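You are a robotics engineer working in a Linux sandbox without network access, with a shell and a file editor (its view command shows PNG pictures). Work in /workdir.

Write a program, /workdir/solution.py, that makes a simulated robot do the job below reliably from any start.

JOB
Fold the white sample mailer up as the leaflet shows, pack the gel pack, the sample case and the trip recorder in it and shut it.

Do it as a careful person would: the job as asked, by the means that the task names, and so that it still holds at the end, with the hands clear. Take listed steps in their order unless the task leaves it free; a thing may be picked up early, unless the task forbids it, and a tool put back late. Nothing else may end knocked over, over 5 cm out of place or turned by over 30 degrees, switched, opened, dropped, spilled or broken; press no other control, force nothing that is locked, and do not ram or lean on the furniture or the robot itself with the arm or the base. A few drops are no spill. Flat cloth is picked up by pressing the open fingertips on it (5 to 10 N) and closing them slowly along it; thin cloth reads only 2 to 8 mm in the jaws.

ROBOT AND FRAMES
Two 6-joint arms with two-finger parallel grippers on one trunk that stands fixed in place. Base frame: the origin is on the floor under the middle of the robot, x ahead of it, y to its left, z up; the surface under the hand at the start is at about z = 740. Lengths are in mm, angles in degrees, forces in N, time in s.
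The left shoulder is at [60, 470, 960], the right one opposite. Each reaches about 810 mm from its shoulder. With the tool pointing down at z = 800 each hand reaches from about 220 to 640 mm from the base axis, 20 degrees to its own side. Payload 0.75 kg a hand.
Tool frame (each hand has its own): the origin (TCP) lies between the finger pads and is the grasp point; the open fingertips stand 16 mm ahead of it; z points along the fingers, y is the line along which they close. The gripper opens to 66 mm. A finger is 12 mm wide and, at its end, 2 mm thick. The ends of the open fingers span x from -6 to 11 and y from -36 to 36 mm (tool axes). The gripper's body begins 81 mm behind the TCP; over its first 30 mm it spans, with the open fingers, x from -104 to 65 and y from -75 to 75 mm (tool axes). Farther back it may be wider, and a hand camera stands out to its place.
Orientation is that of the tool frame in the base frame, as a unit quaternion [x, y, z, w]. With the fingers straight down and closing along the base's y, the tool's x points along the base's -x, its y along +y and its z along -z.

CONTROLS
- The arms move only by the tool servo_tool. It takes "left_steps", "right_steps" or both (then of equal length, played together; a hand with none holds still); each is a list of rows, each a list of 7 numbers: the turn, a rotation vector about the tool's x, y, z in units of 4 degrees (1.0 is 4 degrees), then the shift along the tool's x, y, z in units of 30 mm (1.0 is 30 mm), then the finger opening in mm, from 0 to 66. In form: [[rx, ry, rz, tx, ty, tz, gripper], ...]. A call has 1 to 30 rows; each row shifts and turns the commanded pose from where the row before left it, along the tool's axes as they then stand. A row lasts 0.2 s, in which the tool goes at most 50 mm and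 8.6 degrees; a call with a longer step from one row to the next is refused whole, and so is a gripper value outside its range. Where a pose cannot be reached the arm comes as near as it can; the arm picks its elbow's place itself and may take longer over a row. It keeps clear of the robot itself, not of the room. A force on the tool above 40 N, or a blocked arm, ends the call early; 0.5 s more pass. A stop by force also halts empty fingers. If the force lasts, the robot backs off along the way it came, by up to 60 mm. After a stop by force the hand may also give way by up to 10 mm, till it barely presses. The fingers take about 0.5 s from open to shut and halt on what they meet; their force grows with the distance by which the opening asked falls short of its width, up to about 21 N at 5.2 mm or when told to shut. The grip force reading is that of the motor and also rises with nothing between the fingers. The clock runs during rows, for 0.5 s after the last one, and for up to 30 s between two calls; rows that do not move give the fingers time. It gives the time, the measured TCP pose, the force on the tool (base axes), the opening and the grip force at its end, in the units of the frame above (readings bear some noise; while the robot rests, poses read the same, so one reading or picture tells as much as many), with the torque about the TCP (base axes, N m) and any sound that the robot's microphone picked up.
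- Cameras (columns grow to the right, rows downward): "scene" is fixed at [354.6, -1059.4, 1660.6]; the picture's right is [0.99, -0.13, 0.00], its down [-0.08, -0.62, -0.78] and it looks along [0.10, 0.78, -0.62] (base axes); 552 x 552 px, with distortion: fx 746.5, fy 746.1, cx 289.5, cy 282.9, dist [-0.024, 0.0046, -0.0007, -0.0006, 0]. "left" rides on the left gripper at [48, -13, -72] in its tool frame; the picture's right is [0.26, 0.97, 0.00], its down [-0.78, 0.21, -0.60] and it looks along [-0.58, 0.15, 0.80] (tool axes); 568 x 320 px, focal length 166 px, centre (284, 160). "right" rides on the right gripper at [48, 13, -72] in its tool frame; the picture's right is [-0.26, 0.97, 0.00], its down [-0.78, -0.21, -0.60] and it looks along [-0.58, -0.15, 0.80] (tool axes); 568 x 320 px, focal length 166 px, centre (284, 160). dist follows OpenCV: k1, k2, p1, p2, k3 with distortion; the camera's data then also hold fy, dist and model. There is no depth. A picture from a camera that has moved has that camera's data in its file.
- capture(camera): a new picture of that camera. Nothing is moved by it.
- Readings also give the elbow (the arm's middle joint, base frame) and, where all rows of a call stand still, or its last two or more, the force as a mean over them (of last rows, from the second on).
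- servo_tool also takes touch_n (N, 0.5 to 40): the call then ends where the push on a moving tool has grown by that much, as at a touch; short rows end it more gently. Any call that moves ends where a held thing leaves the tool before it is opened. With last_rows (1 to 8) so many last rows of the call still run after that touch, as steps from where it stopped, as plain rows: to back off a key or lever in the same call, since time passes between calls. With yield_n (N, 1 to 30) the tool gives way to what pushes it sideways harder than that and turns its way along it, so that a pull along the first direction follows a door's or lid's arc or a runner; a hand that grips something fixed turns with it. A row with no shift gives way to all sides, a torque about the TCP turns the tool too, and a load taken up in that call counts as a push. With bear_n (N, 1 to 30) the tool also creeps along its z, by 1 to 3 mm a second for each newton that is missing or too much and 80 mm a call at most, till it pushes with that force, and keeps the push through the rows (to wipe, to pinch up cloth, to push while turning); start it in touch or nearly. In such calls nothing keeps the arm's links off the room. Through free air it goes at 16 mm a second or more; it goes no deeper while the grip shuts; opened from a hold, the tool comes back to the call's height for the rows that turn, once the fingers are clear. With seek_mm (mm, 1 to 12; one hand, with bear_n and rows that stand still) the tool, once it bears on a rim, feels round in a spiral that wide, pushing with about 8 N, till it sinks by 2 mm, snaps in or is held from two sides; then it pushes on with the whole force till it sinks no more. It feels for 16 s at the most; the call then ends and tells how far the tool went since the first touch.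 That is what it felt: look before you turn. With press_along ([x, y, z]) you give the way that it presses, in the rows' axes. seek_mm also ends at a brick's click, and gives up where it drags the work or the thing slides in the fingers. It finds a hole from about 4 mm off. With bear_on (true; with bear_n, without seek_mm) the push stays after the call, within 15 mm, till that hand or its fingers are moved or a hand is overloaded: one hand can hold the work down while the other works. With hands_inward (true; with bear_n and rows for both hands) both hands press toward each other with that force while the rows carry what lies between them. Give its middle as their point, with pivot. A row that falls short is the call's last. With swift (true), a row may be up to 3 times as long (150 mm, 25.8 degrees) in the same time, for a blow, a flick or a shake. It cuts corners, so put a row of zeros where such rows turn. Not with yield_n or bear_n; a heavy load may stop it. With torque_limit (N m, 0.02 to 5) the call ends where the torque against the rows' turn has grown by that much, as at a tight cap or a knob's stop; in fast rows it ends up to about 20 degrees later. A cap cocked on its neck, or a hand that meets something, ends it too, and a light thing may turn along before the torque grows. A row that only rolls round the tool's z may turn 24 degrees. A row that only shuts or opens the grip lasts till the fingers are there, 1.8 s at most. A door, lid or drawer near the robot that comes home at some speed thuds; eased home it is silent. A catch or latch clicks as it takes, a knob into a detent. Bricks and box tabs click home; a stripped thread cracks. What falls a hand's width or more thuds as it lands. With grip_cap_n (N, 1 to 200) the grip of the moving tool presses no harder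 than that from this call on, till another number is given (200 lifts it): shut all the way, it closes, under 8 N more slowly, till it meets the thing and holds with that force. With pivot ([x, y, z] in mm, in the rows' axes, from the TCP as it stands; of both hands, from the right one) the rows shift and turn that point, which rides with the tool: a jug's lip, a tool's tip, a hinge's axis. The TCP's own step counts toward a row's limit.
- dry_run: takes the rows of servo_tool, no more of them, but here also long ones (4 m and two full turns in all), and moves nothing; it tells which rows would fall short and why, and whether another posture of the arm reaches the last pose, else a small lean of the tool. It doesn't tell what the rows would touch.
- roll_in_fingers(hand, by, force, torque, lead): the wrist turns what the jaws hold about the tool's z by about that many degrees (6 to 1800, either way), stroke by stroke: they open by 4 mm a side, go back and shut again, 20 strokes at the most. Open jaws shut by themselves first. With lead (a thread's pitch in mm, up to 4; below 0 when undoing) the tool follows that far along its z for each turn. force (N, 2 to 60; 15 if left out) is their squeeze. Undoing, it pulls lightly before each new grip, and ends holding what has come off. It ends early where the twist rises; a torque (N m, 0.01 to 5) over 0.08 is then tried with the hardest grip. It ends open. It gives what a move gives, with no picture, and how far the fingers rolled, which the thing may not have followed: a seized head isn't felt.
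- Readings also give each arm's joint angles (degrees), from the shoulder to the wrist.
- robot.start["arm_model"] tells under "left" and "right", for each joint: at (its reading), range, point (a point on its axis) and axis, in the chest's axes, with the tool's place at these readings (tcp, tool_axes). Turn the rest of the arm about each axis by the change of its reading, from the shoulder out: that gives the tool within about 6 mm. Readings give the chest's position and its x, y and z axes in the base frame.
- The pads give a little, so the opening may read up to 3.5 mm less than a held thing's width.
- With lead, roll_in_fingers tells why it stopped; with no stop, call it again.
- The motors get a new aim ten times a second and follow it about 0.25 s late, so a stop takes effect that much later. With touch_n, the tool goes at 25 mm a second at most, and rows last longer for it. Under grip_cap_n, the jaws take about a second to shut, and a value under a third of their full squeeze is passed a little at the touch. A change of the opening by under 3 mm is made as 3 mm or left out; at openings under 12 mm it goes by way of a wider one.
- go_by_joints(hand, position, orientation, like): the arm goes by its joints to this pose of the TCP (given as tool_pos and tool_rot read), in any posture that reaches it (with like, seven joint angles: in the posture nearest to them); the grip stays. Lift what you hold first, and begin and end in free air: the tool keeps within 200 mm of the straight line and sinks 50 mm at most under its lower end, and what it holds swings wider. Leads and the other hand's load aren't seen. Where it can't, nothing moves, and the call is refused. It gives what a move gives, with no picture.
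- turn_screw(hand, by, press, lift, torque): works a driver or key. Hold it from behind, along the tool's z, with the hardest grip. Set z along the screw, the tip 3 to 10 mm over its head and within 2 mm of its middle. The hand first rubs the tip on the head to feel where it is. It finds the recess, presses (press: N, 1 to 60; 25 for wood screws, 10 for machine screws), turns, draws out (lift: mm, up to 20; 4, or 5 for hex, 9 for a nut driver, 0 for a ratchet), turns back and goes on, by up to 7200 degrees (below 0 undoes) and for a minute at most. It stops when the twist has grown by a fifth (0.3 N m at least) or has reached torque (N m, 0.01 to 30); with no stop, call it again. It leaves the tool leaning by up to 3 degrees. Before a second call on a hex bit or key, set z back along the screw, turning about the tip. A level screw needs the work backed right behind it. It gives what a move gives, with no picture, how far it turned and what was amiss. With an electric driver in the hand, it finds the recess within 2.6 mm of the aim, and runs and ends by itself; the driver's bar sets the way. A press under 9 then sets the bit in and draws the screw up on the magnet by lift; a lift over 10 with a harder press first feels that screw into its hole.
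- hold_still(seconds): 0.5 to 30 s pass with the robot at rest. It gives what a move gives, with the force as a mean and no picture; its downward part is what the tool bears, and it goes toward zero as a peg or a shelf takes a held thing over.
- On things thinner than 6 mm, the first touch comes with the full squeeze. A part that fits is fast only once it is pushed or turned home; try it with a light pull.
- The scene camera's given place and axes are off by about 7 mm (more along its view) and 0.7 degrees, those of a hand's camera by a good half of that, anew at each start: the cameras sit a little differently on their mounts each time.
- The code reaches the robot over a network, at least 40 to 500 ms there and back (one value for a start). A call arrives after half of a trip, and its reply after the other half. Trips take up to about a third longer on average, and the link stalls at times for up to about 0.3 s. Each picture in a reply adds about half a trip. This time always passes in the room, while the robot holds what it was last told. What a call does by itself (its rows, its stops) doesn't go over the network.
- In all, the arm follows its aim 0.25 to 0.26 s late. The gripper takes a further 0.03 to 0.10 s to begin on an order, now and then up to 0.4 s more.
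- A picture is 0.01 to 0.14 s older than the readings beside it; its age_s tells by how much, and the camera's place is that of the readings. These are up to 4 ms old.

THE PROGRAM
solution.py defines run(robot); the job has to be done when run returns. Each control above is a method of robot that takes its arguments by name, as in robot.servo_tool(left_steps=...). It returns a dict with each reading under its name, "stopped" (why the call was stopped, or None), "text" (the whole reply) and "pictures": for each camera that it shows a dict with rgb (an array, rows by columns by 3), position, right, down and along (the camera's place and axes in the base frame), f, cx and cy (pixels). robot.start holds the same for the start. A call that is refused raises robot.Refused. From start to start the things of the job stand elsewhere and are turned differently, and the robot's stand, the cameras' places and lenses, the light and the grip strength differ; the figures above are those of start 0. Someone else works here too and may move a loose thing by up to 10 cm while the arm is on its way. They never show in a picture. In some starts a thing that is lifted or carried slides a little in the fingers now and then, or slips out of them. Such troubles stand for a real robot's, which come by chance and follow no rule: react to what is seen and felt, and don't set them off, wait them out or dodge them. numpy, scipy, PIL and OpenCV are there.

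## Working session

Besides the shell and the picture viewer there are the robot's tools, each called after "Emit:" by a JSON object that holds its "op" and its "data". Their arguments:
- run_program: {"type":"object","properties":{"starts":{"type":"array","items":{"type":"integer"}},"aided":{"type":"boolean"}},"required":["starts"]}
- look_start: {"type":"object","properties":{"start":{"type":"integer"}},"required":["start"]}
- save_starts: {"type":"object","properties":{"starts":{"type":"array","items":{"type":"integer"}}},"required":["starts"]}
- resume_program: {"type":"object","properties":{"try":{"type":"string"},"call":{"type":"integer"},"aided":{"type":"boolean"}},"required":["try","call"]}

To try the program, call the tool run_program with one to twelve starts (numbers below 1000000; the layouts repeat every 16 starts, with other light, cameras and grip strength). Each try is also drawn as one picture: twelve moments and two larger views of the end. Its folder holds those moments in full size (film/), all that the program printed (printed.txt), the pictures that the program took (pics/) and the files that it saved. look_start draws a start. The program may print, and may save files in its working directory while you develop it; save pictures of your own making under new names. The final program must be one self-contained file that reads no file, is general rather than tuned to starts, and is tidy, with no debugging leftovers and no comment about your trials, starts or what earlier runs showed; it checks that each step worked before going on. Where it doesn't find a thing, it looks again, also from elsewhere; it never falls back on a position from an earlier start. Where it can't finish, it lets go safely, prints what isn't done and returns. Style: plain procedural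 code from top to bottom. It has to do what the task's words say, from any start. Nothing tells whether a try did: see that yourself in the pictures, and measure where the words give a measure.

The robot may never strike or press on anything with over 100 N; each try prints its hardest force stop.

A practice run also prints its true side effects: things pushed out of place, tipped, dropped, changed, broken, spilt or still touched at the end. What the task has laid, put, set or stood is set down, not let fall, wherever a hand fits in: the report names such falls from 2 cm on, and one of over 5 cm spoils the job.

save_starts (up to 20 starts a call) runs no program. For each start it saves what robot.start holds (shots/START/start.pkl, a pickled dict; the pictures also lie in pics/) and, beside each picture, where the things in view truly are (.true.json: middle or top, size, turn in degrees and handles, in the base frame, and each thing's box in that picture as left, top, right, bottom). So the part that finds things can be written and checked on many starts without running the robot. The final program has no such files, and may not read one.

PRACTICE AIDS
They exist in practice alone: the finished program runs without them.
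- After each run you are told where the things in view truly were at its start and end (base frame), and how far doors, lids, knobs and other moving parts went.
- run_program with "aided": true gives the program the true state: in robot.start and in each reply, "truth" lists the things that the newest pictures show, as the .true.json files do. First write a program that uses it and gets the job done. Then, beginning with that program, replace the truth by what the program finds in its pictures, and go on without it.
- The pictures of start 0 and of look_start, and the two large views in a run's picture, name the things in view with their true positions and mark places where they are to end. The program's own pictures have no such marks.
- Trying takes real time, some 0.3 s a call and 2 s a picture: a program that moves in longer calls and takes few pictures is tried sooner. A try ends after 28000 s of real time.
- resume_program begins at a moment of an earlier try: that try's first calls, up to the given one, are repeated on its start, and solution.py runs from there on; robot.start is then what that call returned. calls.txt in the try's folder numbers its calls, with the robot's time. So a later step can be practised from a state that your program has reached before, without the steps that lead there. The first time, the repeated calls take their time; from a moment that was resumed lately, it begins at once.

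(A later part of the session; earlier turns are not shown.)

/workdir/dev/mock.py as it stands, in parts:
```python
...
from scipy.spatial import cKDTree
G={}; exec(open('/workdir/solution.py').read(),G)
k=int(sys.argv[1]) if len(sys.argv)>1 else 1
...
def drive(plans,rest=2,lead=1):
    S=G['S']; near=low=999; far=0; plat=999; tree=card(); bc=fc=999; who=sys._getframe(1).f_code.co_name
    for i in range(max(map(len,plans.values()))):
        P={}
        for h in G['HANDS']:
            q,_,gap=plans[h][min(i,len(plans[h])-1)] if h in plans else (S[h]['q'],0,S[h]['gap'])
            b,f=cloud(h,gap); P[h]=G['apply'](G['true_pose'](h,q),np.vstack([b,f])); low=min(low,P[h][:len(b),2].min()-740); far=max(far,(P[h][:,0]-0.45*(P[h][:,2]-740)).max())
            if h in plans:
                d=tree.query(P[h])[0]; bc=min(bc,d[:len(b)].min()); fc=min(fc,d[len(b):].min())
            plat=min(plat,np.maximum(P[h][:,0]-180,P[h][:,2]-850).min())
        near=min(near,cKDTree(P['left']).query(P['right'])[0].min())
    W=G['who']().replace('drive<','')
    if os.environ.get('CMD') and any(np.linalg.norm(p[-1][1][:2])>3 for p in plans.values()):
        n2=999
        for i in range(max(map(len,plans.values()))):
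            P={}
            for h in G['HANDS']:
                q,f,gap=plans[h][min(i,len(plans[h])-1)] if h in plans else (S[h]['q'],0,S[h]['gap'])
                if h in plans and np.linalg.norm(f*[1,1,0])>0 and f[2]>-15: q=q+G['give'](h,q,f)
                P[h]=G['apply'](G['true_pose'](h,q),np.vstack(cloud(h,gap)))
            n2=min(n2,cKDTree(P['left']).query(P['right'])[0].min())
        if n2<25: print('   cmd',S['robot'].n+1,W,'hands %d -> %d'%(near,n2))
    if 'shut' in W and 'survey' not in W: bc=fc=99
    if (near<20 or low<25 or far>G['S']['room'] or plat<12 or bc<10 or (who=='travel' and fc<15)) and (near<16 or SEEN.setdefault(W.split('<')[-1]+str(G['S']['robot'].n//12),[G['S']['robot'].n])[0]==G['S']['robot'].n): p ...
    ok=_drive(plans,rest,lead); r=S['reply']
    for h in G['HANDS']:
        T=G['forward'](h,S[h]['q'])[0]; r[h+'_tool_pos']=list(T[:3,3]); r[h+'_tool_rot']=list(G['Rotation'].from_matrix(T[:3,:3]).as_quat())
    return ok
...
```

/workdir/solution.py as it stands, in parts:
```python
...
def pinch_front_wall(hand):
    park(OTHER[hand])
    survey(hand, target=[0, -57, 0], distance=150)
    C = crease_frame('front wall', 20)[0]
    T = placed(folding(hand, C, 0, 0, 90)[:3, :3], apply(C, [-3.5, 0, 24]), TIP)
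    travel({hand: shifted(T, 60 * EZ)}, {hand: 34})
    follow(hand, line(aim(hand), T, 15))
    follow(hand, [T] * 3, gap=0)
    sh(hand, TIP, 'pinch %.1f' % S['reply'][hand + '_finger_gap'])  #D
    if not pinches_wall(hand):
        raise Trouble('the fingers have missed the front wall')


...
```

```bash
cd /workdir; cp solution.py /tmp/sol_keep.py; for a in 20 30 40; do sed "s/crease_frame('front wall', 20)/crease_frame('front wall', $a)/" /tmp/sol_keep.py > /tmp/sol_$a.py; sed "s#/workdir/solution.py#/tmp/sol_$a.py#; s/near<20 or/near<30 or/" dev/mock.py > /tmp/mock_$a.py; python3 /tmp/mock_$a.py 0 > /tmp/m$a.txt 2>&1 & done; wait; for a in 20 30 40; do echo == $a; cut -c1-150 /tmp/m$a.txt; done
```

```text
== 20
   !! call 278 bend<raise_back<attempt hands 10 low 103 leaflet 491 platform 63 body-card 58 fingers-card 1
   !! call 280 bend<raise_back<attempt hands 10 low 103 leaflet 491 platform 63 body-card 58 fingers-card 1
   !! call 290 bend<fold_on_lid<attempt hands 70 low 93 leaflet 483 platform 116 body-card 1 fingers-card 1
   !! call 301 travel<take_hold<th hands 127 low 103 leaflet 528 platform 112 body-card 85 fingers-card 11
   !! call 304 bend<fold_on_lid<attempt hands 40 low 91 leaflet 538 platform 85 body-card 1 fingers-card 1
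   !! call 318 bend<fold_on_lid<attempt hands 11 low 102 leaflet 491 platform 142 body-card 7 fingers-card 0
   !! call 320 bend<fold_on_lid<attempt hands 11 low 102 leaflet 491 platform 142 body-card 7 fingers-card 1
   !! call 416 travel<park<lid_stays_down hands 94 low 140 leaflet 457 platform 85 body-card 4 fingers-card 0
The mailer is folded, packed and shut.
cal:19 clear:76 laid:94 sides:138 ears:198 front:229 down:243 rolled:263 open:283 flap:329 gel:349 sample:369 trip:388 shut:434
time 962 calls 353
== 30
   !! call 278 bend<raise_back<attempt hands 15 low 103 leaflet 501 platform 63 body-card 58 fingers-card 1
   !! call 280 bend<raise_back<attempt hands 15 low 103 leaflet 501 platform 63 body-card 58 fingers-card 1
   !! call 290 bend<fold_on_lid<attempt hands 73 low 93 leaflet 483 platform 116 body-card 1 fingers-card 1
   !! call 301 travel<take_hold<th hands 125 low 103 leaflet 528 platform 112 body-card 85 fingers-card 11
   !! call 304 bend<fold_on_lid<attempt hands 39 low 91 leaflet 538 platform 85 body-card 1 fingers-card 1
   !! call 318 bend<fold_on_lid<attempt hands 19 low 102 leaflet 501 platform 142 body-card 7 fingers-card 0
   !! call 416 travel<park<lid_stays_down hands 94 low 140 leaflet 457 platform 85 body-card 4 fingers-card 0
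The mailer is folded, packed and shut.
cal:19 clear:76 laid:94 sides:138 ears:198 front:229 down:243 rolled:263 open:283 flap:329 gel:349 sample:369 trip:388 shut:434
time 962 calls 353
== 40
   !! call 278 bend<raise_back<attempt hands 23 low 103 leaflet 510 platform 63 body-card 58 fingers-card 0
   !! call 290 bend<fold_on_lid<attempt hands 75 low 93 leaflet 489 platform 116 body-card 1 fingers-card 0
   !! call 301 travel<take_hold<th hands 124 low 103 leaflet 537 platform 112 body-card 85 fingers-card 11
   !! call 304 bend<fold_on_lid<attempt hands 39 low 91 leaflet 538 platform 85 body-card 1 fingers-card 0
   !! call 318 bend<fold_on_lid<attempt hands 28 low 102 leaflet 510 platform 142 body-card 7 fingers-card 0
   !! call 416 travel<park<lid_stays_down hands 94 low 140 leaflet 457 platform 85 body-card 4 fingers-card 0
The mailer is folded, packed and shut.
cal:19 clear:76 laid:94 sides:138 ears:198 front:229 down:243 rolled:263 open:283 flap:329 gel:349 sample:369 trip:388 shut:434
time 962 calls 353
```

```bash
cd /workdir; sed -i "s/crease_frame('front wall', 20)/crease_frame('front wall', 35)/" src/c_steps.py; ./mk.sh; cp -r src dev/src_078
```

```text
(no output)
```

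Emit:
{"op": "run_program", "data": {"starts": [112,129,130,132,134,135,137,138,139,141,142,143], "aided": true}}

```text
start 112: the program ran to its end; ended at 1202 s after 486 calls; force stops 1, the hardest at 40 N; side effects: none; picture: runs/078_start112/film.png
truly, at the start (base frame, mm): white sample mailer middle [473.0, -108.0, 741.0], turned 6.0 degrees; gel pack middle [532.0, 361.0, 751.0], turned 54.0 degrees; white sample mailer inside top [473.0, -106.0, 743.0], turned 6.0 degrees; sample case middle [680.0, -340.0, 752.0], turned 163.0 degrees; trip recorder middle [451.0, -367.0, 749.0], turned -35.0 degrees; white sample mailer left front ear middle [370.0, -199.0, 741.0], turned to -0.0 degrees (shut 90.0, open 0.0); white sample mailer left lid wing middle [355.0, 34.0, 741.0], turned to 0.0 degrees (shut 90.0, open 0.0); white sample mailer left side middle [361.0, -120.0, 741.0], turned to 0.0 degrees (shut 90.0, open 0.0); white sample mailer wall top middle [484.0, -210.0, 741.0], turned to -0.0 degrees (shut 90.0, open 0.0); white sample mailer front wall middle [482.0, -185.0, 741.0], turned to -0.0 degrees (shut 90.0, open 0.0); white sample mailer inner wall middle [487.0, -234.0, 741.0], turned to 0.0 degrees (shut 90.0, open 0.0); white sample mailer left back ear middle [353.0, -42.0, 741.0], turned to 0.0 degrees (shut 90.0, open 0.0); white sample mailer lid flap middle [450.0, 111.0, 741.0], turned to 0.0 degrees (shut 90.0, open 0.0); white sample mailer lid middle [457.0, 43.0, 741.0], turned to -0.0 degrees (shut 90.0, open 0.0); white sample mailer back wall middle [465.0, -30.0, 741.0], turned to -0.0 degrees (shut 90.0, open 0.0); white sample mailer right front ear middle [594.0, -176.0, 741.0], turned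 to -0.0 degrees (shut 90.0, open 0.0)
truly, at the end (base frame, mm): white sample mailer middle [428.0, -42.0, 741.0], turned -1.0 degrees; gel pack middle [379.0, -35.0, 754.0], turned -1.0 degrees; white sample mailer inside top [428.0, -40.0, 743.0], turned -1.0 degrees; sample case middle [425.0, -37.0, 755.0], turned -2.0 degrees; trip recorder middle [480.0, -38.0, 752.0], turned 178.0 degrees; white sample mailer wall top middle [427.0, -96.0, 785.0], turned to 88.9 degrees (shut 90.0, open 0.0); white sample mailer front wall middle [426.0, -99.0, 763.0], turned to 89.3 degrees (shut 90.0, open 0.0); white sample mailer inner wall middle [427.0, -92.0, 764.0], turned to 90.1 degrees (shut 90.0, open 0.0); white sample mailer left side middle [336.0, -40.0, 763.0], turned to 89.9 degrees (shut 90.0, open 0.0); white sample mailer left lid wing middle [340.0, -34.0, 766.0], turned to 87.5 degrees (shut 90.0, open 0.0); white sample mailer lid middle [428.0, -35.0, 781.0], turned to 96.4 degrees (shut 90.0, open 0.0); white sample mailer left back ear middle [362.0, 13.0, 763.0], turned to 89.3 degrees (shut 90.0, open 0.0); white sample mailer back wall middle [429.0, 15.0, 763.0], turned to 87.3 degrees (shut 90.0, open 0.0); white sample mailer right side middle [519.0, -44.0, 763.0], turned to 89.9 degrees (shut 90.0, open 0.0); white sample mailer right lid wing middle [516.0, -39.0, 766.0], turned to 87.5 degrees (shut 90.0, open 0.0); white sample mailer right back ear middle [496.0, 10.0, 763.0], turned to 89.3 degrees (shut 90.0, open 0.0)
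truly, parts that move: white sample mailer left front ear turns from 90 (shut) to 0 (open) degrees: -0 at the start, -26.4 to 146.3 on the way, 89.5 at the end; white sample mailer left lid wing turns from 90 (shut) to 0 (open) degrees: 0 at the start, -1.4 to 145.9 on the way, 87.5 at the end; white sample mailer left side turns from 90 (shut) to 0 (open) degrees: 0 at the start, 0 to 145.5 on the way, 89.9 at the end; white sample mailer wall top turns from 90 (shut) to 0 (open) degrees: -0 at the start, -0.1 to 98.2 on the way, 88.9 at the end; white sample mailer front wall turns from 90 (shut) to 0 (open) degrees: -0 at the start, -0.1 to 92 on the way, 89.3 at the end; white sample mailer inner wall turns from 90 (shut) to 0 (open) degrees: 0 at the start, 0 to 109.8 on the way, 90.1 at the end; white sample mailer left back ear turns from 90 (shut) to 0 (open) degrees: 0 at the start, -26.4 to 146.6 on the way, 89.3 at the end; white sample mailer lid flap turns from 90 (shut) to 0 (open) degrees: 0 at the start, -17.5 to 107.6 on the way, 83 at the end
261 HEARD 'click, click' squeeze_inner_wall<roll_front<attempt
408 STOP stopped in row 7 (left hand): the force on the tool passed its limit at 40 N (the readings get_behind_lid<lower_lid<shut
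The mailer is folded, packed and shut.
cal:19 clear:77 laid:95 sides:148 ears:208 front:240 down:254 rolled:274 open:294 flap:340 gel:361 sample:382 trip:402 shut:486

start 129: the program ran to its end; ended at 1257 s after 476 calls; force stops 1, the hardest at 40 N; side effects: none; picture: runs/078_start129/film.png
truly, at the start (base frame, mm): white sample mailer middle [312.0, -12.0, 741.0], turned -83.0 degrees; gel pack middle [385.0, 304.0, 751.0], turned 99.0 degrees; white sample mailer inside top [313.0, -11.0, 743.0], turned -83.0 degrees; sample case middle [434.0, -217.0, 752.0], turned 81.0 degrees; trip recorder middle [324.0, -229.0, 749.0], turned -121.0 degrees; white sample mailer left side middle [298.0, 101.0, 741.0], turned to 0.0 degrees (shut 90.0, open 0.0); white sample mailer left back ear middle [375.0, 110.0, 741.0], turned to 0.0 degrees (shut 90.0, open 0.0); white sample mailer right side middle [326.0, -124.0, 741.0], turned to 0.0 degrees (shut 90.0, open 0.0); white sample mailer right back ear middle [402.0, -114.0, 741.0], turned to 0.0 degrees (shut 90.0, open 0.0); white sample mailer right front ear middle [246.0, -134.0, 741.0], turned to -0.0 degrees (shut 90.0, open 0.0); white sample mailer left front ear middle [218.0, 91.0, 741.0], turned to -0.0 degrees (shut 90.0, open 0.0); white sample mailer left lid wing middle [452.0, 109.0, 741.0], turned to 0.0 degrees (shut 90.0, open 0.0); white sample mailer back wall middle [389.0, -2.0, 741.0], turned to -0.0 degrees (shut 90.0, open 0.0); white sample mailer right lid wing middle [477.0, -95.0, 741.0], turned to 0.0 degrees (shut 90.0, open 0.0); white sample mailer front wall middle [234.0, -21.0, 741.0], turned to -0.0 degrees (shut 90.0, open 0.0); white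 sample mailer lid middle [462.0, 7.0, 741.0], turned to -0.0 degrees (shut 90.0, open 0.0)
truly, at the end (base frame, mm): white sample mailer middle [417.0, -43.0, 741.0], turned -2.0 degrees; gel pack middle [367.0, -37.0, 754.0], turned -3.0 degrees; white sample mailer inside top [417.0, -41.0, 743.0], turned -2.0 degrees; sample case middle [411.0, -37.0, 755.0], turned -2.0 degrees; trip recorder middle [467.0, -38.0, 752.0], turned 176.0 degrees; white sample mailer wall top middle [415.0, -96.0, 785.0], turned to 90.4 degrees (shut 90.0, open 0.0); white sample mailer left front ear middle [350.0, -94.0, 763.0], turned to 89.5 degrees (shut 90.0, open 0.0); white sample mailer front wall middle [415.0, -100.0, 763.0], turned to 89.3 degrees (shut 90.0, open 0.0); white sample mailer inner wall middle [415.0, -93.0, 763.0], turned to 88.7 degrees (shut 90.0, open 0.0); white sample mailer left side middle [325.0, -40.0, 763.0], turned to 89.9 degrees (shut 90.0, open 0.0); white sample mailer left lid wing middle [329.0, -34.0, 766.0], turned to 87.5 degrees (shut 90.0, open 0.0); white sample mailer lid middle [417.0, -36.0, 781.0], turned to 96.4 degrees (shut 90.0, open 0.0); white sample mailer left back ear middle [351.0, 13.0, 763.0], turned to 89.4 degrees (shut 90.0, open 0.0); white sample mailer right side middle [508.0, -46.0, 763.0], turned to 89.9 degrees (shut 90.0, open 0.0); white sample mailer back wall middle [418.0, 15.0, 763.0], turned to 87.3 degrees (shut 90.0, open 0.0); white sample mailer right lid wing middle [504.0, -40.0, 766.0], turned to 87.6 degrees (shut 90.0, open 0.0)
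truly, parts that move: white sample mailer left side turns from 90 (shut) to 0 (open) degrees: 0 at the start, 0 to 145.9 on the way, 89.9 at the end; white sample mailer left back ear turns from 90 (shut) to 0 (open) degrees: 0 at the start, -27.6 to 146.2 on the way, 89.4 at the end; white sample mailer right side turns from 90 (shut) to 0 (open) degrees: 0 at the start, 0 to 146.6 on the way, 89.9 at the end; white sample mailer right back ear turns from 90 (shut) to 0 (open) degrees: 0 at the start, -27.9 to 146.1 on the way, 89.4 at the end; white sample mailer right front ear turns from 90 (shut) to 0 (open) degrees: -0 at the start, -27.9 to 146.5 on the way, 89.5 at the end; white sample mailer left front ear turns from 90 (shut) to 0 (open) degrees: -0 at the start, -27.7 to 146.2 on the way, 89.5 at the end; white sample mailer left lid wing turns from 90 (shut) to 0 (open) degrees: 0 at the start, -0.8 to 144.8 on the way, 87.5 at the end; white sample mailer back wall turns from 90 (shut) to 0 (open) degrees: -0 at the start, -1.3 to 90.7 on the way, 87.3 at the end
292 HEARD 'click, click' squeeze_inner_wall<roll_front<attempt
439 STOP stopped in row 8 (left hand): the force on the tool passed its limit at 40 N (the readings get_behind_lid<lower_lid<shut
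The mailer is folded, packed and shut.
cal:19 clear:103 laid:121 sides:180 ears:240 front:271 down:285 rolled:305 open:325 flap:371 gel:392 sample:413 trip:433 shut:476

start 130: the program ran to its end; ended at 1340 s after 462 calls; force stops 0; side effects: none; picture: runs/078_start130/film.png
truly, at the start (base frame, mm): white sample mailer middle [400.0, -3.0, 741.0], turned 147.0 degrees; gel pack middle [484.0, 297.0, 751.0], turned -129.0 degrees; white sample mailer inside top [399.0, -5.0, 743.0], turned 147.0 degrees; sample case middle [455.0, -279.0, 752.0], turned 175.0 degrees; trip recorder middle [326.0, -295.0, 749.0], turned 158.0 degrees; white sample mailer lid middle [318.0, -130.0, 741.0], turned to -0.0 degrees (shut 90.0, open 0.0); white sample mailer lid flap middle [280.0, -188.0, 741.0], turned to 0.0 degrees (shut 90.0, open 0.0); white sample mailer left lid wing middle [402.0, -188.0, 741.0], turned to 0.0 degrees (shut 90.0, open 0.0); white sample mailer back wall middle [357.0, -69.0, 741.0], turned to -0.0 degrees (shut 90.0, open 0.0); white sample mailer right lid wing middle [230.0, -77.0, 741.0], turned to 0.0 degrees (shut 90.0, open 0.0); white sample mailer left back ear middle [452.0, -130.0, 741.0], turned to 0.0 degrees (shut 90.0, open 0.0); white sample mailer right back ear middle [263.0, -7.0, 741.0], turned to 0.0 degrees (shut 90.0, open 0.0); white sample mailer left side middle [495.0, -65.0, 741.0], turned to 0.0 degrees (shut 90.0, open 0.0); white sample mailer right side middle [305.0, 58.0, 741.0], turned to 0.0 degrees (shut 90.0, open 0.0); white sample mailer right front ear middle [349.0, 125.0, 741.0], turned to -0.0 degrees (shut 90.0, open 0.0); white sample mailer front wall middle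 [442.0, 62.0, 741.0], turned to -0.0 degrees (shut 90.0, open 0.0)
truly, at the end (base frame, mm): white sample mailer middle [436.0, -90.0, 741.0], turned 1.0 degrees; gel pack middle [383.0, -85.0, 754.0], turned 1.0 degrees; white sample mailer inside top [435.0, -88.0, 743.0], turned 1.0 degrees; sample case middle [428.0, -78.0, 755.0], turned 0.0 degrees; trip recorder middle [483.0, -75.0, 752.0], turned -1.0 degrees; white sample mailer wall top middle [436.0, -143.0, 785.0], turned to 90.5 degrees (shut 90.0, open 0.0); white sample mailer front wall middle [436.0, -147.0, 763.0], turned to 89.3 degrees (shut 90.0, open 0.0); white sample mailer inner wall middle [436.0, -140.0, 763.0], turned to 88.6 degrees (shut 90.0, open 0.0); white sample mailer left side middle [344.0, -91.0, 763.0], turned to 89.9 degrees (shut 90.0, open 0.0); white sample mailer left lid wing middle [348.0, -85.0, 766.0], turned to 87.5 degrees (shut 90.0, open 0.0); white sample mailer lid middle [435.0, -83.0, 781.0], turned to 96.4 degrees (shut 90.0, open 0.0); white sample mailer left back ear middle [368.0, -37.0, 763.0], turned to 89.3 degrees (shut 90.0, open 0.0); white sample mailer right side middle [527.0, -89.0, 763.0], turned to 89.9 degrees (shut 90.0, open 0.0); white sample mailer right lid wing middle [523.0, -83.0, 766.0], turned to 87.5 degrees (shut 90.0, open 0.0); white sample mailer back wall middle [435.0, -32.0, 763.0], turned to 87.3 degrees (shut 90.0, open 0.0); white sample mailer right back ear middle [502.0, -36.0, 763.0], turned to 89.3 degrees (shut 90.0, open 0.0)
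truly, parts that move: white sample mailer lid turns from 90 (shut) to 0 (open) degrees: -0 at the start, -7.2 to 96.4 on the way, 96.4 at the end; white sample mailer lid flap turns from 90 (shut) to 0 (open) degrees: 0 at the start, -28 to 101.1 on the way, 83 at the end; white sample mailer left lid wing turns from 90 (shut) to 0 (open) degrees: 0 at the start, -1.8 to 145.1 on the way, 87.5 at the end; white sample mailer back wall turns from 90 (shut) to 0 (open) degrees: -0 at the start, -0.9 to 90.8 on the way, 87.3 at the end; white sample mailer right lid wing turns from 90 (shut) to 0 (open) degrees: 0 at the start, -0.3 to 147.6 on the way, 87.5 at the end; white sample mailer left back ear turns from 90 (shut) to 0 (open) degrees: 0 at the start, -27.9 to 146.2 on the way, 89.3 at the end; white sample mailer right back ear turns from 90 (shut) to 0 (open) degrees: 0 at the start, -29.3 to 146.1 on the way, 89.3 at the end; white sample mailer left side turns from 90 (shut) to 0 (open) degrees: 0 at the start, 0 to 146.5 on the way, 89.9 at the end
270 HEARD 'click, click' squeeze_inner_wall<roll_front<attempt
425 STOP stopped in row 5 (right hand): the held thing left the tool; the commanded pose is now the lower_lid<shut<attempt
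The mailer is folded, packed and shut.
cal:19 clear:71 laid:113 sides:158 ears:218 front:249 down:263 rolled:283 open:303 flap:351 gel:372 sample:393 trip:415 shut:462

start 132: the program ran to its end; ended at 1393 s after 532 calls; force stops 2, the hardest at 40 N; side effects: none; picture: runs/078_start132/film.png
truly, at the start (base frame, mm): white sample mailer middle [412.0, 45.0, 741.0], turned -176.0 degrees; gel pack middle [509.0, 309.0, 751.0], turned -161.0 degrees; white sample mailer inside top [413.0, 44.0, 743.0], turned -176.0 degrees; sample case middle [687.0, -293.0, 752.0], turned 123.0 degrees; trip recorder middle [435.0, -330.0, 749.0], turned 149.0 degrees; white sample mailer right front ear middle [295.0, 118.0, 741.0], turned to -0.0 degrees (shut 90.0, open 0.0); white sample mailer front wall middle [407.0, 124.0, 741.0], turned to -0.0 degrees (shut 90.0, open 0.0); white sample mailer right lid wing middle [320.0, -115.0, 741.0], turned to 0.0 degrees (shut 90.0, open 0.0); white sample mailer wall top middle [406.0, 148.0, 741.0], turned to -0.0 degrees (shut 90.0, open 0.0); white sample mailer inner wall middle [404.0, 173.0, 741.0], turned to 0.0 degrees (shut 90.0, open 0.0); white sample mailer right side middle [300.0, 38.0, 741.0], turned to 0.0 degrees (shut 90.0, open 0.0); white sample mailer lid flap middle [427.0, -174.0, 741.0], turned to 0.0 degrees (shut 90.0, open 0.0); white sample mailer lid middle [422.0, -105.0, 741.0], turned to -0.0 degrees (shut 90.0, open 0.0); white sample mailer right back ear middle [305.0, -39.0, 741.0], turned to 0.0 degrees (shut 90.0, open 0.0); white sample mailer back wall middle [418.0, -33.0, 741.0], turned to -0.0 degrees (shut 90.0, open 0.0); white sample mailer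 left front ear middle [520.0, 133.0, 741.0], turned to -0.0 degrees (shut 90.0, open 0.0)
truly, at the end (base frame, mm): white sample mailer middle [432.0, -52.0, 741.0], turned 0.0 degrees; gel pack middle [384.0, -45.0, 754.0], turned -2.0 degrees; white sample mailer inside top [432.0, -50.0, 743.0], turned 0.0 degrees; sample case middle [428.0, -44.0, 755.0], turned -2.0 degrees; trip recorder middle [483.0, -44.0, 752.0], turned 0.0 degrees; white sample mailer wall top middle [432.0, -105.0, 785.0], turned to 89.8 degrees (shut 90.0, open 0.0); white sample mailer front wall middle [432.0, -109.0, 763.0], turned to 89.3 degrees (shut 90.0, open 0.0); white sample mailer inner wall middle [432.0, -102.0, 763.0], turned to 89.3 degrees (shut 90.0, open 0.0); white sample mailer left side middle [341.0, -52.0, 763.0], turned to 89.9 degrees (shut 90.0, open 0.0); white sample mailer left lid wing middle [344.0, -46.0, 766.0], turned to 87.5 degrees (shut 90.0, open 0.0); white sample mailer lid middle [432.0, -45.0, 781.0], turned to 96.4 degrees (shut 90.0, open 0.0); white sample mailer left back ear middle [365.0, 2.0, 763.0], turned to 89.3 degrees (shut 90.0, open 0.0); white sample mailer right side middle [524.0, -52.0, 763.0], turned to 89.9 degrees (shut 90.0, open 0.0); white sample mailer right lid wing middle [520.0, -46.0, 766.0], turned to 87.6 degrees (shut 90.0, open 0.0); white sample mailer back wall middle [432.0, 6.0, 763.0], turned to 87.3 degrees (shut 90.0, open 0.0); white sample mailer right back ear middle [499.0, 2.0, 763.0], turned to 89.3 degrees (shut 90.0, open 0.0)
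truly, parts that move: white sample mailer right front ear turns from 90 (shut) to 0 (open) degrees: -0 at the start, -33.6 to 146.7 on the way, 89.5 at the end; white sample mailer front wall turns from 90 (shut) to 0 (open) degrees: -0 at the start, -0.1 to 91.8 on the way, 89.3 at the end; white sample mailer right lid wing turns from 90 (shut) to 0 (open) degrees: 0 at the start, -0.3 to 150.7 on the way, 87.6 at the end; white sample mailer wall top turns from 90 (shut) to 0 (open) degrees: -0 at the start, -0.1 to 98 on the way, 89.8 at the end; white sample mailer inner wall turns from 90 (shut) to 0 (open) degrees: 0 at the start, 0 to 110.5 on the way, 89.3 at the end; white sample mailer right side turns from 90 (shut) to 0 (open) degrees: 0 at the start, -0.1 to 147.8 on the way, 89.9 at the end; white sample mailer lid flap turns from 90 (shut) to 0 (open) degrees: 0 at the start, -25.8 to 102.2 on the way, 83 at the end; white sample mailer lid turns from 90 (shut) to 0 (open) degrees: -0 at the start, -6.9 to 96.5 on the way, 96.4 at the end
269 HEARD 'click, click' squeeze_inner_wall<roll_front<attempt
Trouble: the right wing does not stay folded.
494 STOP stopped in row 7 (left hand): the force on the tool passed its limit at 40 N (the readings get_behind_lid<lower_lid<shut
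495 STOP stopped in row 3 (left hand): the force on the tool passed its limit at 40 N (the readings push_lid<lower_lid<shut
The mailer is folded, packed and shut.
cal:19 clear:72 laid:106 sides:157 ears:217 front:248 down:262 rolled:282 open:302 flap:426 gel:447 sample:468 trip:488 shut:532

start 134: the program ran to its end; ended at 1289 s after 489 calls; force stops 1, the hardest at 40 N; side effects: none; picture: runs/078_start134/film.png
truly, at the start (base frame, mm): white sample mailer middle [419.0, 45.0, 741.0], turned -156.0 degrees; gel pack middle [404.0, 300.0, 751.0], turned 131.0 degrees; white sample mailer inside top [419.0, 44.0, 743.0], turned -156.0 degrees; sample case middle [384.0, -262.0, 752.0], turned -138.0 degrees; trip recorder middle [487.0, -329.0, 749.0], turned -108.0 degrees; white sample mailer wall top middle [378.0, 140.0, 741.0], turned to -0.0 degrees (shut 90.0, open 0.0); white sample mailer inner wall middle [368.0, 162.0, 741.0], turned to 0.0 degrees (shut 90.0, open 0.0); white sample mailer front wall middle [388.0, 117.0, 741.0], turned to -0.0 degrees (shut 90.0, open 0.0); white sample mailer right front ear middle [283.0, 74.0, 741.0], turned to -0.0 degrees (shut 90.0, open 0.0); white sample mailer right side middle [315.0, 0.0, 741.0], turned to 0.0 degrees (shut 90.0, open 0.0); white sample mailer left front ear middle [490.0, 164.0, 741.0], turned to -0.0 degrees (shut 90.0, open 0.0); white sample mailer left side middle [523.0, 90.0, 741.0], turned to 0.0 degrees (shut 90.0, open 0.0); white sample mailer back wall middle [450.0, -27.0, 741.0], turned to -0.0 degrees (shut 90.0, open 0.0); white sample mailer right back ear middle [346.0, -71.0, 741.0], turned to 0.0 degrees (shut 90.0, open 0.0);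 white sample mailer right lid wing middle [386.0, -137.0, 741.0], turned to 0.0 degrees (shut 90.0, open 0.0); white sample mailer left back ear middle [553.0, 19.0, 741.0], turned to 0.0 degrees (shut 90.0, open 0.0)
truly, at the end (base frame, mm): white sample mailer middle [426.0, -49.0, 741.0], turned -1.0 degrees; gel pack middle [374.0, -41.0, 754.0], turned -2.0 degrees; white sample mailer inside top [426.0, -48.0, 743.0], turned -1.0 degrees; sample case middle [420.0, -44.0, 755.0], turned -1.0 degrees; trip recorder middle [476.0, -44.0, 752.0], turned 177.0 degrees; white sample mailer wall top middle [425.0, -103.0, 784.0], turned to 91.6 degrees (shut 90.0, open 0.0); white sample mailer front wall middle [425.0, -106.0, 763.0], turned to 89.4 degrees (shut 90.0, open 0.0); white sample mailer inner wall middle [425.0, -100.0, 763.0], turned to 89.0 degrees (shut 90.0, open 0.0); white sample mailer left side middle [334.0, -48.0, 763.0], turned to 89.9 degrees (shut 90.0, open 0.0); white sample mailer left lid wing middle [338.0, -43.0, 766.0], turned to 87.5 degrees (shut 90.0, open 0.0); white sample mailer lid middle [426.0, -42.0, 781.0], turned to 96.4 degrees (shut 90.0, open 0.0); white sample mailer left back ear middle [359.0, 5.0, 763.0], turned to 89.3 degrees (shut 90.0, open 0.0); white sample mailer back wall middle [427.0, 8.0, 763.0], turned to 87.3 degrees (shut 90.0, open 0.0); white sample mailer right side middle [517.0, -51.0, 763.0], turned to 89.9 degrees (shut 90.0, open 0.0); white sample mailer right lid wing middle [513.0, -45.0, 766.0], turned to 87.5 degrees (shut 90.0, open 0.0); white sample mailer right back ear middle [494.0, 3.0, 763.0], turned to 89.3 degrees (shut 90.0, open 0.0)
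truly, parts that move: white sample mailer wall top turns from 90 (shut) to 0 (open) degrees: -0 at the start, -0.3 to 98 on the way, 91.6 at the end; white sample mailer inner wall turns from 90 (shut) to 0 (open) degrees: 0 at the start, 0 to 112.8 on the way, 89 at the end; white sample mailer front wall turns from 90 (shut) to 0 (open) degrees: -0 at the start, -0.1 to 92 on the way, 89.4 at the end; white sample mailer right front ear turns from 90 (shut) to 0 (open) degrees: -0 at the start, -27.6 to 146.3 on the way, 89.5 at the end; white sample mailer right side turns from 90 (shut) to 0 (open) degrees: 0 at the start, 0 to 145.9 on the way, 89.9 at the end; white sample mailer left front ear turns from 90 (shut) to 0 (open) degrees: -0 at the start, -27.9 to 146.4 on the way, 89.5 at the end; white sample mailer left side turns from 90 (shut) to 0 (open) degrees: 0 at the start, 0 to 146.4 on the way, 89.9 at the end; white sample mailer back wall turns from 90 (shut) to 0 (open) degrees: -0 at the start, -1.2 to 90.7 on the way, 87.3 at the end
255 HEARD 'click, click' squeeze_inner_wall<roll_front<attempt
Trouble: the right wing does not stay folded.
452 STOP stopped in row 6 (left hand): the force on the tool passed its limit at 40 N (the readings get_behind_lid<lower_lid<shut
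The mailer is folded, packed and shut.
cal:19 clear:71 laid:97 sides:143 ears:203 front:234 down:248 rolled:268 open:288 flap:384 gel:405 sample:426 trip:446 shut:489

start 135: the program ran to its end; ended at 1237 s after 479 calls; force stops 0; side effects: none; picture: runs/078_start135/film.png
truly, at the start (base frame, mm): white sample mailer middle [462.0, -33.0, 741.0], turned 80.0 degrees; gel pack middle [458.0, 300.0, 751.0], turned -63.0 degrees; white sample mailer inside top [461.0, -33.0, 743.0], turned 80.0 degrees; sample case middle [432.0, -278.0, 752.0], turned -121.0 degrees; trip recorder middle [518.0, -373.0, 749.0], turned -42.0 degrees; white sample mailer right lid wing middle [328.0, 94.0, 741.0], turned to 0.0 degrees (shut 90.0, open 0.0); white sample mailer right back ear middle [405.0, 92.0, 741.0], turned to 0.0 degrees (shut 90.0, open 0.0); white sample mailer lid middle [313.0, -7.0, 741.0], turned to -0.0 degrees (shut 90.0, open 0.0); white sample mailer back wall middle [385.0, -20.0, 741.0], turned to -0.0 degrees (shut 90.0, open 0.0); white sample mailer lid flap middle [246.0, 4.0, 741.0], turned to -0.0 degrees (shut 90.0, open 0.0); white sample mailer right side middle [482.0, 79.0, 741.0], turned to 0.0 degrees (shut 90.0, open 0.0); white sample mailer left lid wing middle [294.0, -108.0, 741.0], turned to 0.0 degrees (shut 90.0, open 0.0); white sample mailer left back ear middle [367.0, -131.0, 741.0], turned to 0.0 degrees (shut 90.0, open 0.0); white sample mailer right front ear middle [561.0, 65.0, 741.0], turned to -0.0 degrees (shut 90.0, open 0.0); white sample mailer left side middle [443.0, -144.0, 741.0], turned to 0.0 degrees (shut 90.0, open 0.0); white sample mailer front wall middle [540.0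, -46.0, 741.0], turned to -0.0 degrees (shut 90.0, open 0.0)
truly, at the end (base frame, mm): white sample mailer middle [432.0, -39.0, 741.0], turned 2.0 degrees; gel pack middle [380.0, -31.0, 754.0], turned 179.0 degrees; white sample mailer inside top [432.0, -38.0, 743.0], turned 2.0 degrees; sample case middle [425.0, -30.0, 755.0], turned -179.0 degrees; trip recorder middle [481.0, -28.0, 752.0], turned 178.0 degrees; white sample mailer left front ear middle [369.0, -95.0, 763.0], turned to 89.5 degrees (shut 90.0, open 0.0); white sample mailer wall top middle [434.0, -93.0, 784.0], turned to 90.9 degrees (shut 90.0, open 0.0); white sample mailer front wall middle [434.0, -96.0, 763.0], turned to 89.3 degrees (shut 90.0, open 0.0); white sample mailer inner wall middle [434.0, -89.0, 763.0], turned to 88.1 degrees (shut 90.0, open 0.0); white sample mailer left side middle [341.0, -42.0, 763.0], turned to 89.9 degrees (shut 90.0, open 0.0); white sample mailer left lid wing middle [344.0, -36.0, 766.0], turned to 87.5 degrees (shut 90.0, open 0.0); white sample mailer lid middle [432.0, -32.0, 781.0], turned to 96.4 degrees (shut 90.0, open 0.0); white sample mailer left back ear middle [364.0, 12.0, 763.0], turned to 89.3 degrees (shut 90.0, open 0.0); white sample mailer back wall middle [431.0, 18.0, 763.0], turned to 87.3 degrees (shut 90.0, open 0.0); white sample mailer right side middle [524.0, -37.0, 763.0], turned to 89.9 degrees (shut 90.0, open 0.0); white sample mailer right lid wing middle [520.0, -31.0, 766.0], turned to 87.5 degrees (shut 90.0, open 0.0)
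truly, parts that move: white sample mailer right lid wing turns from 90 (shut) to 0 (open) degrees: 0 at the start, -0.3 to 149.3 on the way, 87.5 at the end; white sample mailer right back ear turns from 90 (shut) to 0 (open) degrees: 0 at the start, -45.3 to 145.6 on the way, 89.3 at the end; white sample mailer lid turns from 90 (shut) to 0 (open) degrees: -0 at the start, -4 to 96.5 on the way, 96.4 at the end; white sample mailer back wall turns from 90 (shut) to 0 (open) degrees: -0 at the start, -1.9 to 90.6 on the way, 87.3 at the end; white sample mailer lid flap turns from 90 (shut) to 0 (open) degrees: -0 at the start, -18.7 to 106.5 on the way, 83 at the end; white sample mailer right side turns from 90 (shut) to 0 (open) degrees: 0 at the start, 0 to 150.7 on the way, 89.9 at the end; white sample mailer left lid wing turns from 90 (shut) to 0 (open) degrees: 0 at the start, -0.7 to 146.7 on the way, 87.5 at the end; white sample mailer left back ear turns from 90 (shut) to 0 (open) degrees: 0 at the start, -29.3 to 146.1 on the way, 89.3 at the end
51 STOP stopped in row 5 (left hand): the held thing left the tool; the commanded pose is now the  pick<set_aside<clear_table
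296 HEARD 'click, click' squeeze_inner_wall<roll_front<attempt
The mailer is folded, packed and shut.
cal:19 clear:88 laid:130 sides:183 ears:244 front:275 down:289 rolled:309 open:329 flap:375 gel:396 sample:417 trip:437 shut:479

start 137: the program ran to its end; ended at 1281 s after 459 calls; force stops 0; side effects: none; picture: runs/078_start137/film.png
truly, at the start (base frame, mm): white sample mailer middle [446.0, 132.0, 741.0], turned 178.0 degrees; gel pack middle [332.0, 322.0, 751.0], turned 46.0 degrees; white sample mailer inside top [446.0, 131.0, 743.0], turned 178.0 degrees; sample case middle [635.0, -225.0, 752.0], turned -142.0 degrees; trip recorder middle [462.0, -342.0, 749.0], turned 3.0 degrees; white sample mailer right side middle [333.0, 137.0, 741.0], turned to 0.0 degrees (shut 90.0, open 0.0); white sample mailer right back ear middle [330.0, 59.0, 741.0], turned to 0.0 degrees (shut 90.0, open 0.0); white sample mailer right front ear middle [336.0, 217.0, 741.0], turned to -0.0 degrees (shut 90.0, open 0.0); white sample mailer right lid wing middle [337.0, -17.0, 741.0], turned to 0.0 degrees (shut 90.0, open 0.0); white sample mailer lid flap middle [437.0, -87.0, 741.0], turned to 0.0 degrees (shut 90.0, open 0.0); white sample mailer back wall middle [443.0, 54.0, 741.0], turned to -0.0 degrees (shut 90.0, open 0.0); white sample mailer front wall middle [449.0, 210.0, 741.0], turned to -0.0 degrees (shut 90.0, open 0.0); white sample mailer wall top middle [450.0, 235.0, 741.0], turned to -0.0 degrees (shut 90.0, open 0.0); white sample mailer lid middle [440.0, -19.0, 741.0], turned to -0.0 degrees (shut 90.0, open 0.0); white sample mailer inner wall middle [451.0, 260.0, 741.0], turned to 0.0 degrees (shut 90.0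, open 0.0); white sample mailer left side middle [559.0, 128.0, 741.0], turned to 0.0 degrees (shut 90.0, open 0.0)
truly, at the end (base frame, mm): white sample mailer middle [427.0, -48.0, 741.0], turned 1.0 degrees; gel pack middle [369.0, -42.0, 754.0], turned -1.0 degrees; white sample mailer inside top [427.0, -46.0, 743.0], turned 1.0 degrees; sample case middle [415.0, -40.0, 755.0], turned 178.0 degrees; trip recorder middle [476.0, -39.0, 752.0], turned 180.0 degrees; white sample mailer wall top middle [428.0, -102.0, 785.0], turned to 88.6 degrees (shut 90.0, open 0.0); white sample mailer front wall middle [428.0, -105.0, 763.0], turned to 89.3 degrees (shut 90.0, open 0.0); white sample mailer inner wall middle [428.0, -98.0, 764.0], turned to 90.5 degrees (shut 90.0, open 0.0); white sample mailer left side middle [335.0, -50.0, 763.0], turned to 89.9 degrees (shut 90.0, open 0.0); white sample mailer lid middle [427.0, -41.0, 781.0], turned to 96.4 degrees (shut 90.0, open 0.0); white sample mailer left back ear middle [359.0, 4.0, 763.0], turned to 89.3 degrees (shut 90.0, open 0.0); white sample mailer back wall middle [426.0, 10.0, 763.0], turned to 87.3 degrees (shut 90.0, open 0.0); white sample mailer right side middle [518.0, -46.0, 763.0], turned to 89.9 degrees (shut 90.0, open 0.0); white sample mailer right lid wing middle [514.0, -41.0, 766.0], turned to 87.6 degrees (shut 90.0, open 0.0); white sample mailer right back ear middle [493.0, 7.0, 763.0], turned to 89.3 degrees (shut 90.0, open 0.0)
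truly, parts that move: white sample mailer right side turns from 90 (shut) to 0 (open) degrees: 0 at the start, -0.1 to 146.6 on the way, 89.9 at the end; white sample mailer right back ear turns from 90 (shut) to 0 (open) degrees: 0 at the start, -27.9 to 146.3 on the way, 89.3 at the end; white sample mailer right front ear turns from 90 (shut) to 0 (open) degrees: -0 at the start, -27.9 to 147.3 on the way, 89.5 at the end; white sample mailer right lid wing turns from 90 (shut) to 0 (open) degrees: 0 at the start, 0 to 149.7 on the way, 87.6 at the end; white sample mailer lid flap turns from 90 (shut) to 0 (open) degrees: 0 at the start, -17.4 to 105.8 on the way, 83 at the end; white sample mailer back wall turns from 90 (shut) to 0 (open) degrees: -0 at the start, -1.5 to 90.7 on the way, 87.3 at the end; white sample mailer front wall turns from 90 (shut) to 0 (open) degrees: -0 at the start, -0.1 to 92 on the way, 89.3 at the end; white sample mailer wall top turns from 90 (shut) to 0 (open) degrees: -0 at the start, -0.2 to 98.2 on the way, 88.6 at the end
274 HEARD 'click, click' squeeze_inner_wall<roll_front<attempt
The mailer is folded, packed and shut.
cal:19 clear:77 laid:111 sides:162 ears:222 front:253 down:267 rolled:287 open:307 flap:353 gel:375 sample:396 trip:416 shut:459

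start 138: the program ran to its end; ended at 1372 s after 487 calls; force stops 0; side effects: none; picture: runs/078_start138/film.png
truly, at the start (base frame, mm): white sample mailer middle [291.0, 32.0, 741.0], turned -57.0 degrees; gel pack middle [429.0, 337.0, 751.0], turned -124.0 degrees; white sample mailer inside top [292.0, 33.0, 743.0], turned -57.0 degrees; sample case middle [580.0, -257.0, 752.0], turned -26.0 degrees; trip recorder middle [245.0, -246.0, 749.0], turned -13.0 degrees; white sample mailer right front ear middle [284.0, -107.0, 741.0], turned to -0.0 degrees (shut 90.0, open 0.0); white sample mailer right side middle [352.0, -64.0, 741.0], turned to 0.0 degrees (shut 90.0, open 0.0); white sample mailer left side middle [230.0, 127.0, 741.0], turned to 0.0 degrees (shut 90.0, open 0.0); white sample mailer left back ear middle [295.0, 169.0, 741.0], turned to 0.0 degrees (shut 90.0, open 0.0); white sample mailer back wall middle [357.0, 74.0, 741.0], turned to -0.0 degrees (shut 90.0, open 0.0); white sample mailer left front ear middle [162.0, 84.0, 741.0], turned to -0.0 degrees (shut 90.0, open 0.0); white sample mailer right back ear middle [417.0, -22.0, 741.0], turned to 0.0 degrees (shut 90.0, open 0.0); white sample mailer front wall middle [225.0, -10.0, 741.0], turned to -0.0 degrees (shut 90.0, open 0.0); white sample mailer wall top middle [204.0, -24.0, 741.0], turned to -0.0 degrees (shut 90.0, open 0.0); white sample mailer inner wall middle [183.0, -37.0, 741.0], turned to -0.0 degrees (shut 90.0, open 0.0); white sample mailer left lid wing middle [365.0, 201.0, 741.0], turned to 0.0 degrees (shut 90.0, open 0.0)
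truly, at the end (base frame, mm): white sample mailer middle [423.0, -76.0, 741.0], turned 1.0 degrees; gel pack middle [374.0, -72.0, 754.0], turned -179.0 degrees; white sample mailer inside top [423.0, -74.0, 743.0], turned 1.0 degrees; sample case middle [418.0, -71.0, 755.0], turned -179.0 degrees; trip recorder middle [473.0, -65.0, 752.0], turned 179.0 degrees; white sample mailer wall top middle [424.0, -130.0, 785.0], turned to 87.4 degrees (shut 90.0, open 0.0); white sample mailer front wall middle [424.0, -133.0, 763.0], turned to 89.3 degrees (shut 90.0, open 0.0); white sample mailer inner wall middle [424.0, -126.0, 764.0], turned to 91.7 degrees (shut 90.0, open 0.0); white sample mailer left side middle [332.0, -77.0, 763.0], turned to 89.9 degrees (shut 90.0, open 0.0); white sample mailer lid middle [423.0, -69.0, 781.0], turned to 96.4 degrees (shut 90.0, open 0.0); white sample mailer left back ear middle [355.0, -23.0, 763.0], turned to 89.4 degrees (shut 90.0, open 0.0); white sample mailer right side middle [515.0, -75.0, 763.0], turned to 89.9 degrees (shut 90.0, open 0.0); white sample mailer right lid wing middle [511.0, -69.0, 766.0], turned to 87.5 degrees (shut 90.0, open 0.0); white sample mailer back wall middle [422.0, -18.0, 763.0], turned to 87.3 degrees (shut 90.0, open 0.0); white sample mailer right back ear middle [490.0, -22.0, 763.0], turned to 89.4 degrees (shut 90.0, open 0.0)
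truly, parts that move: white sample mailer right front ear turns from 90 (shut) to 0 (open) degrees: -0 at the start, -27.6 to 146.3 on the way, 89.5 at the end; white sample mailer right side turns from 90 (shut) to 0 (open) degrees: 0 at the start, 0 to 145.9 on the way, 89.9 at the end; white sample mailer left side turns from 90 (shut) to 0 (open) degrees: 0 at the start, 0 to 147.2 on the way, 89.9 at the end; white sample mailer left back ear turns from 90 (shut) to 0 (open) degrees: 0 at the start, -30.8 to 146.2 on the way, 89.4 at the end; white sample mailer back wall turns from 90 (shut) to 0 (open) degrees: -0 at the start, -1 to 90.6 on the way, 87.3 at the end; white sample mailer left front ear turns from 90 (shut) to 0 (open) degrees: -0 at the start, -30.8 to 146.5 on the way, 89.5 at the end; white sample mailer right back ear turns from 90 (shut) to 0 (open) degrees: 0 at the start, -27.6 to 145.9 on the way, 89.4 at the end; white sample mailer front wall turns from 90 (shut) to 0 (open) degrees: -0 at the start, -0.1 to 91.9 on the way, 89.3 at the end
288 HEARD 'click, click' squeeze_inner_wall<roll_front<attempt
The mailer is folded, packed and shut.
cal:20 clear:97 laid:123 sides:176 ears:236 front:267 down:281 rolled:301 open:321 flap:381 gel:403 sample:424 trip:444 shut:487

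start 139: the program ran to its end; ended at 1150 s after 443 calls; force stops 0; side effects: none; picture: runs/078_start139/film.png
truly, at the start (base frame, mm): white sample mailer middle [428.0, 15.0, 741.0], turned -10.0 degrees; gel pack middle [493.0, 303.0, 751.0], turned 84.0 degrees; white sample mailer inside top [429.0, 17.0, 743.0], turned -10.0 degrees; sample case middle [618.0, -248.0, 752.0], turned -77.0 degrees; trip recorder middle [455.0, -215.0, 749.0], turned -50.0 degrees; white sample mailer left back ear middle [330.0, 110.0, 741.0], turned to 0.0 degrees (shut 90.0, open 0.0); white sample mailer left lid wing middle [353.0, 184.0, 741.0], turned to 0.0 degrees (shut 90.0, open 0.0); white sample mailer left side middle [317.0, 34.0, 741.0], turned to 0.0 degrees (shut 90.0, open 0.0); white sample mailer back wall middle [441.0, 92.0, 741.0], turned to -0.0 degrees (shut 90.0, open 0.0); white sample mailer lid middle [453.0, 164.0, 741.0], turned to -0.0 degrees (shut 90.0, open 0.0); white sample mailer lid flap middle [465.0, 232.0, 741.0], turned to 0.0 degrees (shut 90.0, open 0.0); white sample mailer left front ear middle [304.0, -45.0, 741.0], turned to -0.0 degrees (shut 90.0, open 0.0); white sample mailer front wall middle [415.0, -62.0, 741.0], turned to -0.0 degrees (shut 90.0, open 0.0); white sample mailer right lid wing middle [555.0, 150.0, 741.0], turned to 0.0 degrees (shut 90.0, open 0.0); white sample mailer wall top middle [411.0, -87.0, 741.0], turned to -0.0 degrees (shut 90.0, open 0.0); white sample mailer right back ear middle [552.0, 73.0, 741.0], turned to 0.0 degrees (shut 90.0, open 0.0)
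truly, at the end (base frame, mm): white sample mailer middle [430.0, -41.0, 741.0], turned 0.0 degrees; gel pack middle [380.0, -35.0, 754.0], turned 0.0 degrees; white sample mailer inside top [430.0, -40.0, 743.0], turned 0.0 degrees; sample case middle [431.0, -38.0, 755.0], turned 178.0 degrees; trip recorder middle [485.0, -33.0, 752.0], turned 179.0 degrees; white sample mailer wall top middle [430.0, -95.0, 785.0], turned to 87.3 degrees (shut 90.0, open 0.0); white sample mailer front wall middle [430.0, -98.0, 763.0], turned to 89.3 degrees (shut 90.0, open 0.0); white sample mailer inner wall middle [430.0, -91.0, 764.0], turned to 91.8 degrees (shut 90.0, open 0.0); white sample mailer left side middle [339.0, -41.0, 763.0], turned to 89.9 degrees (shut 90.0, open 0.0); white sample mailer lid middle [430.0, -34.0, 781.0], turned to 96.4 degrees (shut 90.0, open 0.0); white sample mailer left back ear middle [363.0, 12.0, 763.0], turned to 89.3 degrees (shut 90.0, open 0.0); white sample mailer back wall middle [430.0, 16.0, 763.0], turned to 87.3 degrees (shut 90.0, open 0.0); white sample mailer right side middle [522.0, -41.0, 763.0], turned to 89.9 degrees (shut 90.0, open 0.0); white sample mailer right lid wing middle [518.0, -36.0, 766.0], turned to 87.5 degrees (shut 90.0, open 0.0); white sample mailer right back ear middle [498.0, 12.0, 763.0], turned to 89.3 degrees (shut 90.0, open 0.0)
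truly, parts that move: white sample mailer left back ear turns from 90 (shut) to 0 (open) degrees: 0 at the start, -29.3 to 146.6 on the way, 89.3 at the end; white sample mailer left lid wing turns from 90 (shut) to 0 (open) degrees: 0 at the start, -0.9 to 145.6 on the way, 87.5 at the end; white sample mailer left side turns from 90 (shut) to 0 (open) degrees: 0 at the start, 0 to 146.9 on the way, 89.9 at the end; white sample mailer back wall turns from 90 (shut) to 0 (open) degrees: -0 at the start, -1 to 90.7 on the way, 87.3 at the end; white sample mailer lid turns from 90 (shut) to 0 (open) degrees: -0 at the start, -6.9 to 96.5 on the way, 96.4 at the end; white sample mailer lid flap turns from 90 (shut) to 0 (open) degrees: 0 at the start, -16.5 to 105 on the way, 83 at the end; white sample mailer left front ear turns from 90 (shut) to 0 (open) degrees: -0 at the start, -29.4 to 146.4 on the way, 89.5 at the end; white sample mailer front wall turns from 90 (shut) to 0 (open) degrees: -0 at the start, -0.1 to 91.9 on the way, 89.3 at the end
258 HEARD 'click, click' squeeze_inner_wall<roll_front<attempt
The mailer is folded, packed and shut.
cal:19 clear:70 laid:96 sides:142 ears:202 front:233 down:247 rolled:271 open:291 flap:337 gel:358 sample:379 trip:399 shut:443

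start 141: the program ran to its end; ended at 1142 s after 451 calls; force stops 0; side effects: none; picture: runs/078_start141/film.png
truly, at the start (base frame, mm): white sample mailer middle [453.0, 56.0, 741.0], turned -169.0 degrees; gel pack middle [295.0, 309.0, 751.0], turned -47.0 degrees; white sample mailer inside top [453.0, 54.0, 743.0], turned -169.0 degrees; sample case middle [570.0, -323.0, 752.0], turned -99.0 degrees; trip recorder middle [516.0, -217.0, 749.0], turned 116.0 degrees; white sample mailer right front ear middle [326.0, 112.0, 741.0], turned to -0.0 degrees (shut 90.0, open 0.0); white sample mailer right side middle [342.0, 33.0, 741.0], turned to 0.0 degrees (shut 90.0, open 0.0); white sample mailer front wall middle [437.0, 132.0, 741.0], turned to -0.0 degrees (shut 90.0, open 0.0); white sample mailer wall top middle [432.0, 157.0, 741.0], turned to -0.0 degrees (shut 90.0, open 0.0); white sample mailer inner wall middle [428.0, 181.0, 741.0], turned to 0.0 degrees (shut 90.0, open 0.0); white sample mailer right lid wing middle [382.0, -115.0, 741.0], turned to 0.0 degrees (shut 90.0, open 0.0); white sample mailer right back ear middle [357.0, -43.0, 741.0], turned to 0.0 degrees (shut 90.0, open 0.0); white sample mailer back wall middle [468.0, -21.0, 741.0], turned to -0.0 degrees (shut 90.0, open 0.0); white sample mailer lid middle [482.0, -93.0, 741.0], turned to -0.0 degrees (shut 90.0, open 0.0); white sample mailer lid flap middle [496.0, -160.0, 741.0], turned to 0.0 degrees (shut 90.0, open 0.0); white sample mailer left front ear middle [548.0, 156.0, 741.0], turned to -0.0 degrees (shut 90.0, open 0.0)
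truly, at the end (base frame, mm): white sample mailer middle [430.0, -49.0, 741.0], turned 0.0 degrees; gel pack middle [378.0, -42.0, 754.0], turned 180.0 degrees; white sample mailer inside top [430.0, -48.0, 743.0], turned 0.0 degrees; sample case middle [423.0, -44.0, 755.0], turned 179.0 degrees; trip recorder middle [480.0, -42.0, 752.0], turned -1.0 degrees; white sample mailer left front ear middle [365.0, -102.0, 763.0], turned to 89.5 degrees (shut 90.0, open 0.0); white sample mailer wall top middle [430.0, -103.0, 785.0], turned to 86.4 degrees (shut 90.0, open 0.0); white sample mailer front wall middle [430.0, -106.0, 763.0], turned to 89.3 degrees (shut 90.0, open 0.0); white sample mailer inner wall middle [430.0, -99.0, 764.0], turned to 92.6 degrees (shut 90.0, open 0.0); white sample mailer left side middle [339.0, -49.0, 763.0], turned to 89.9 degrees (shut 90.0, open 0.0); white sample mailer lid middle [430.0, -42.0, 781.0], turned to 96.4 degrees (shut 90.0, open 0.0); white sample mailer left back ear middle [364.0, 5.0, 763.0], turned to 89.3 degrees (shut 90.0, open 0.0); white sample mailer back wall middle [431.0, 8.0, 763.0], turned to 87.3 degrees (shut 90.0, open 0.0); white sample mailer right side middle [522.0, -50.0, 763.0], turned to 89.9 degrees (shut 90.0, open 0.0); white sample mailer right back ear middle [498.0, 4.0, 763.0], turned to 89.3 degrees (shut 90.0, open 0.0)
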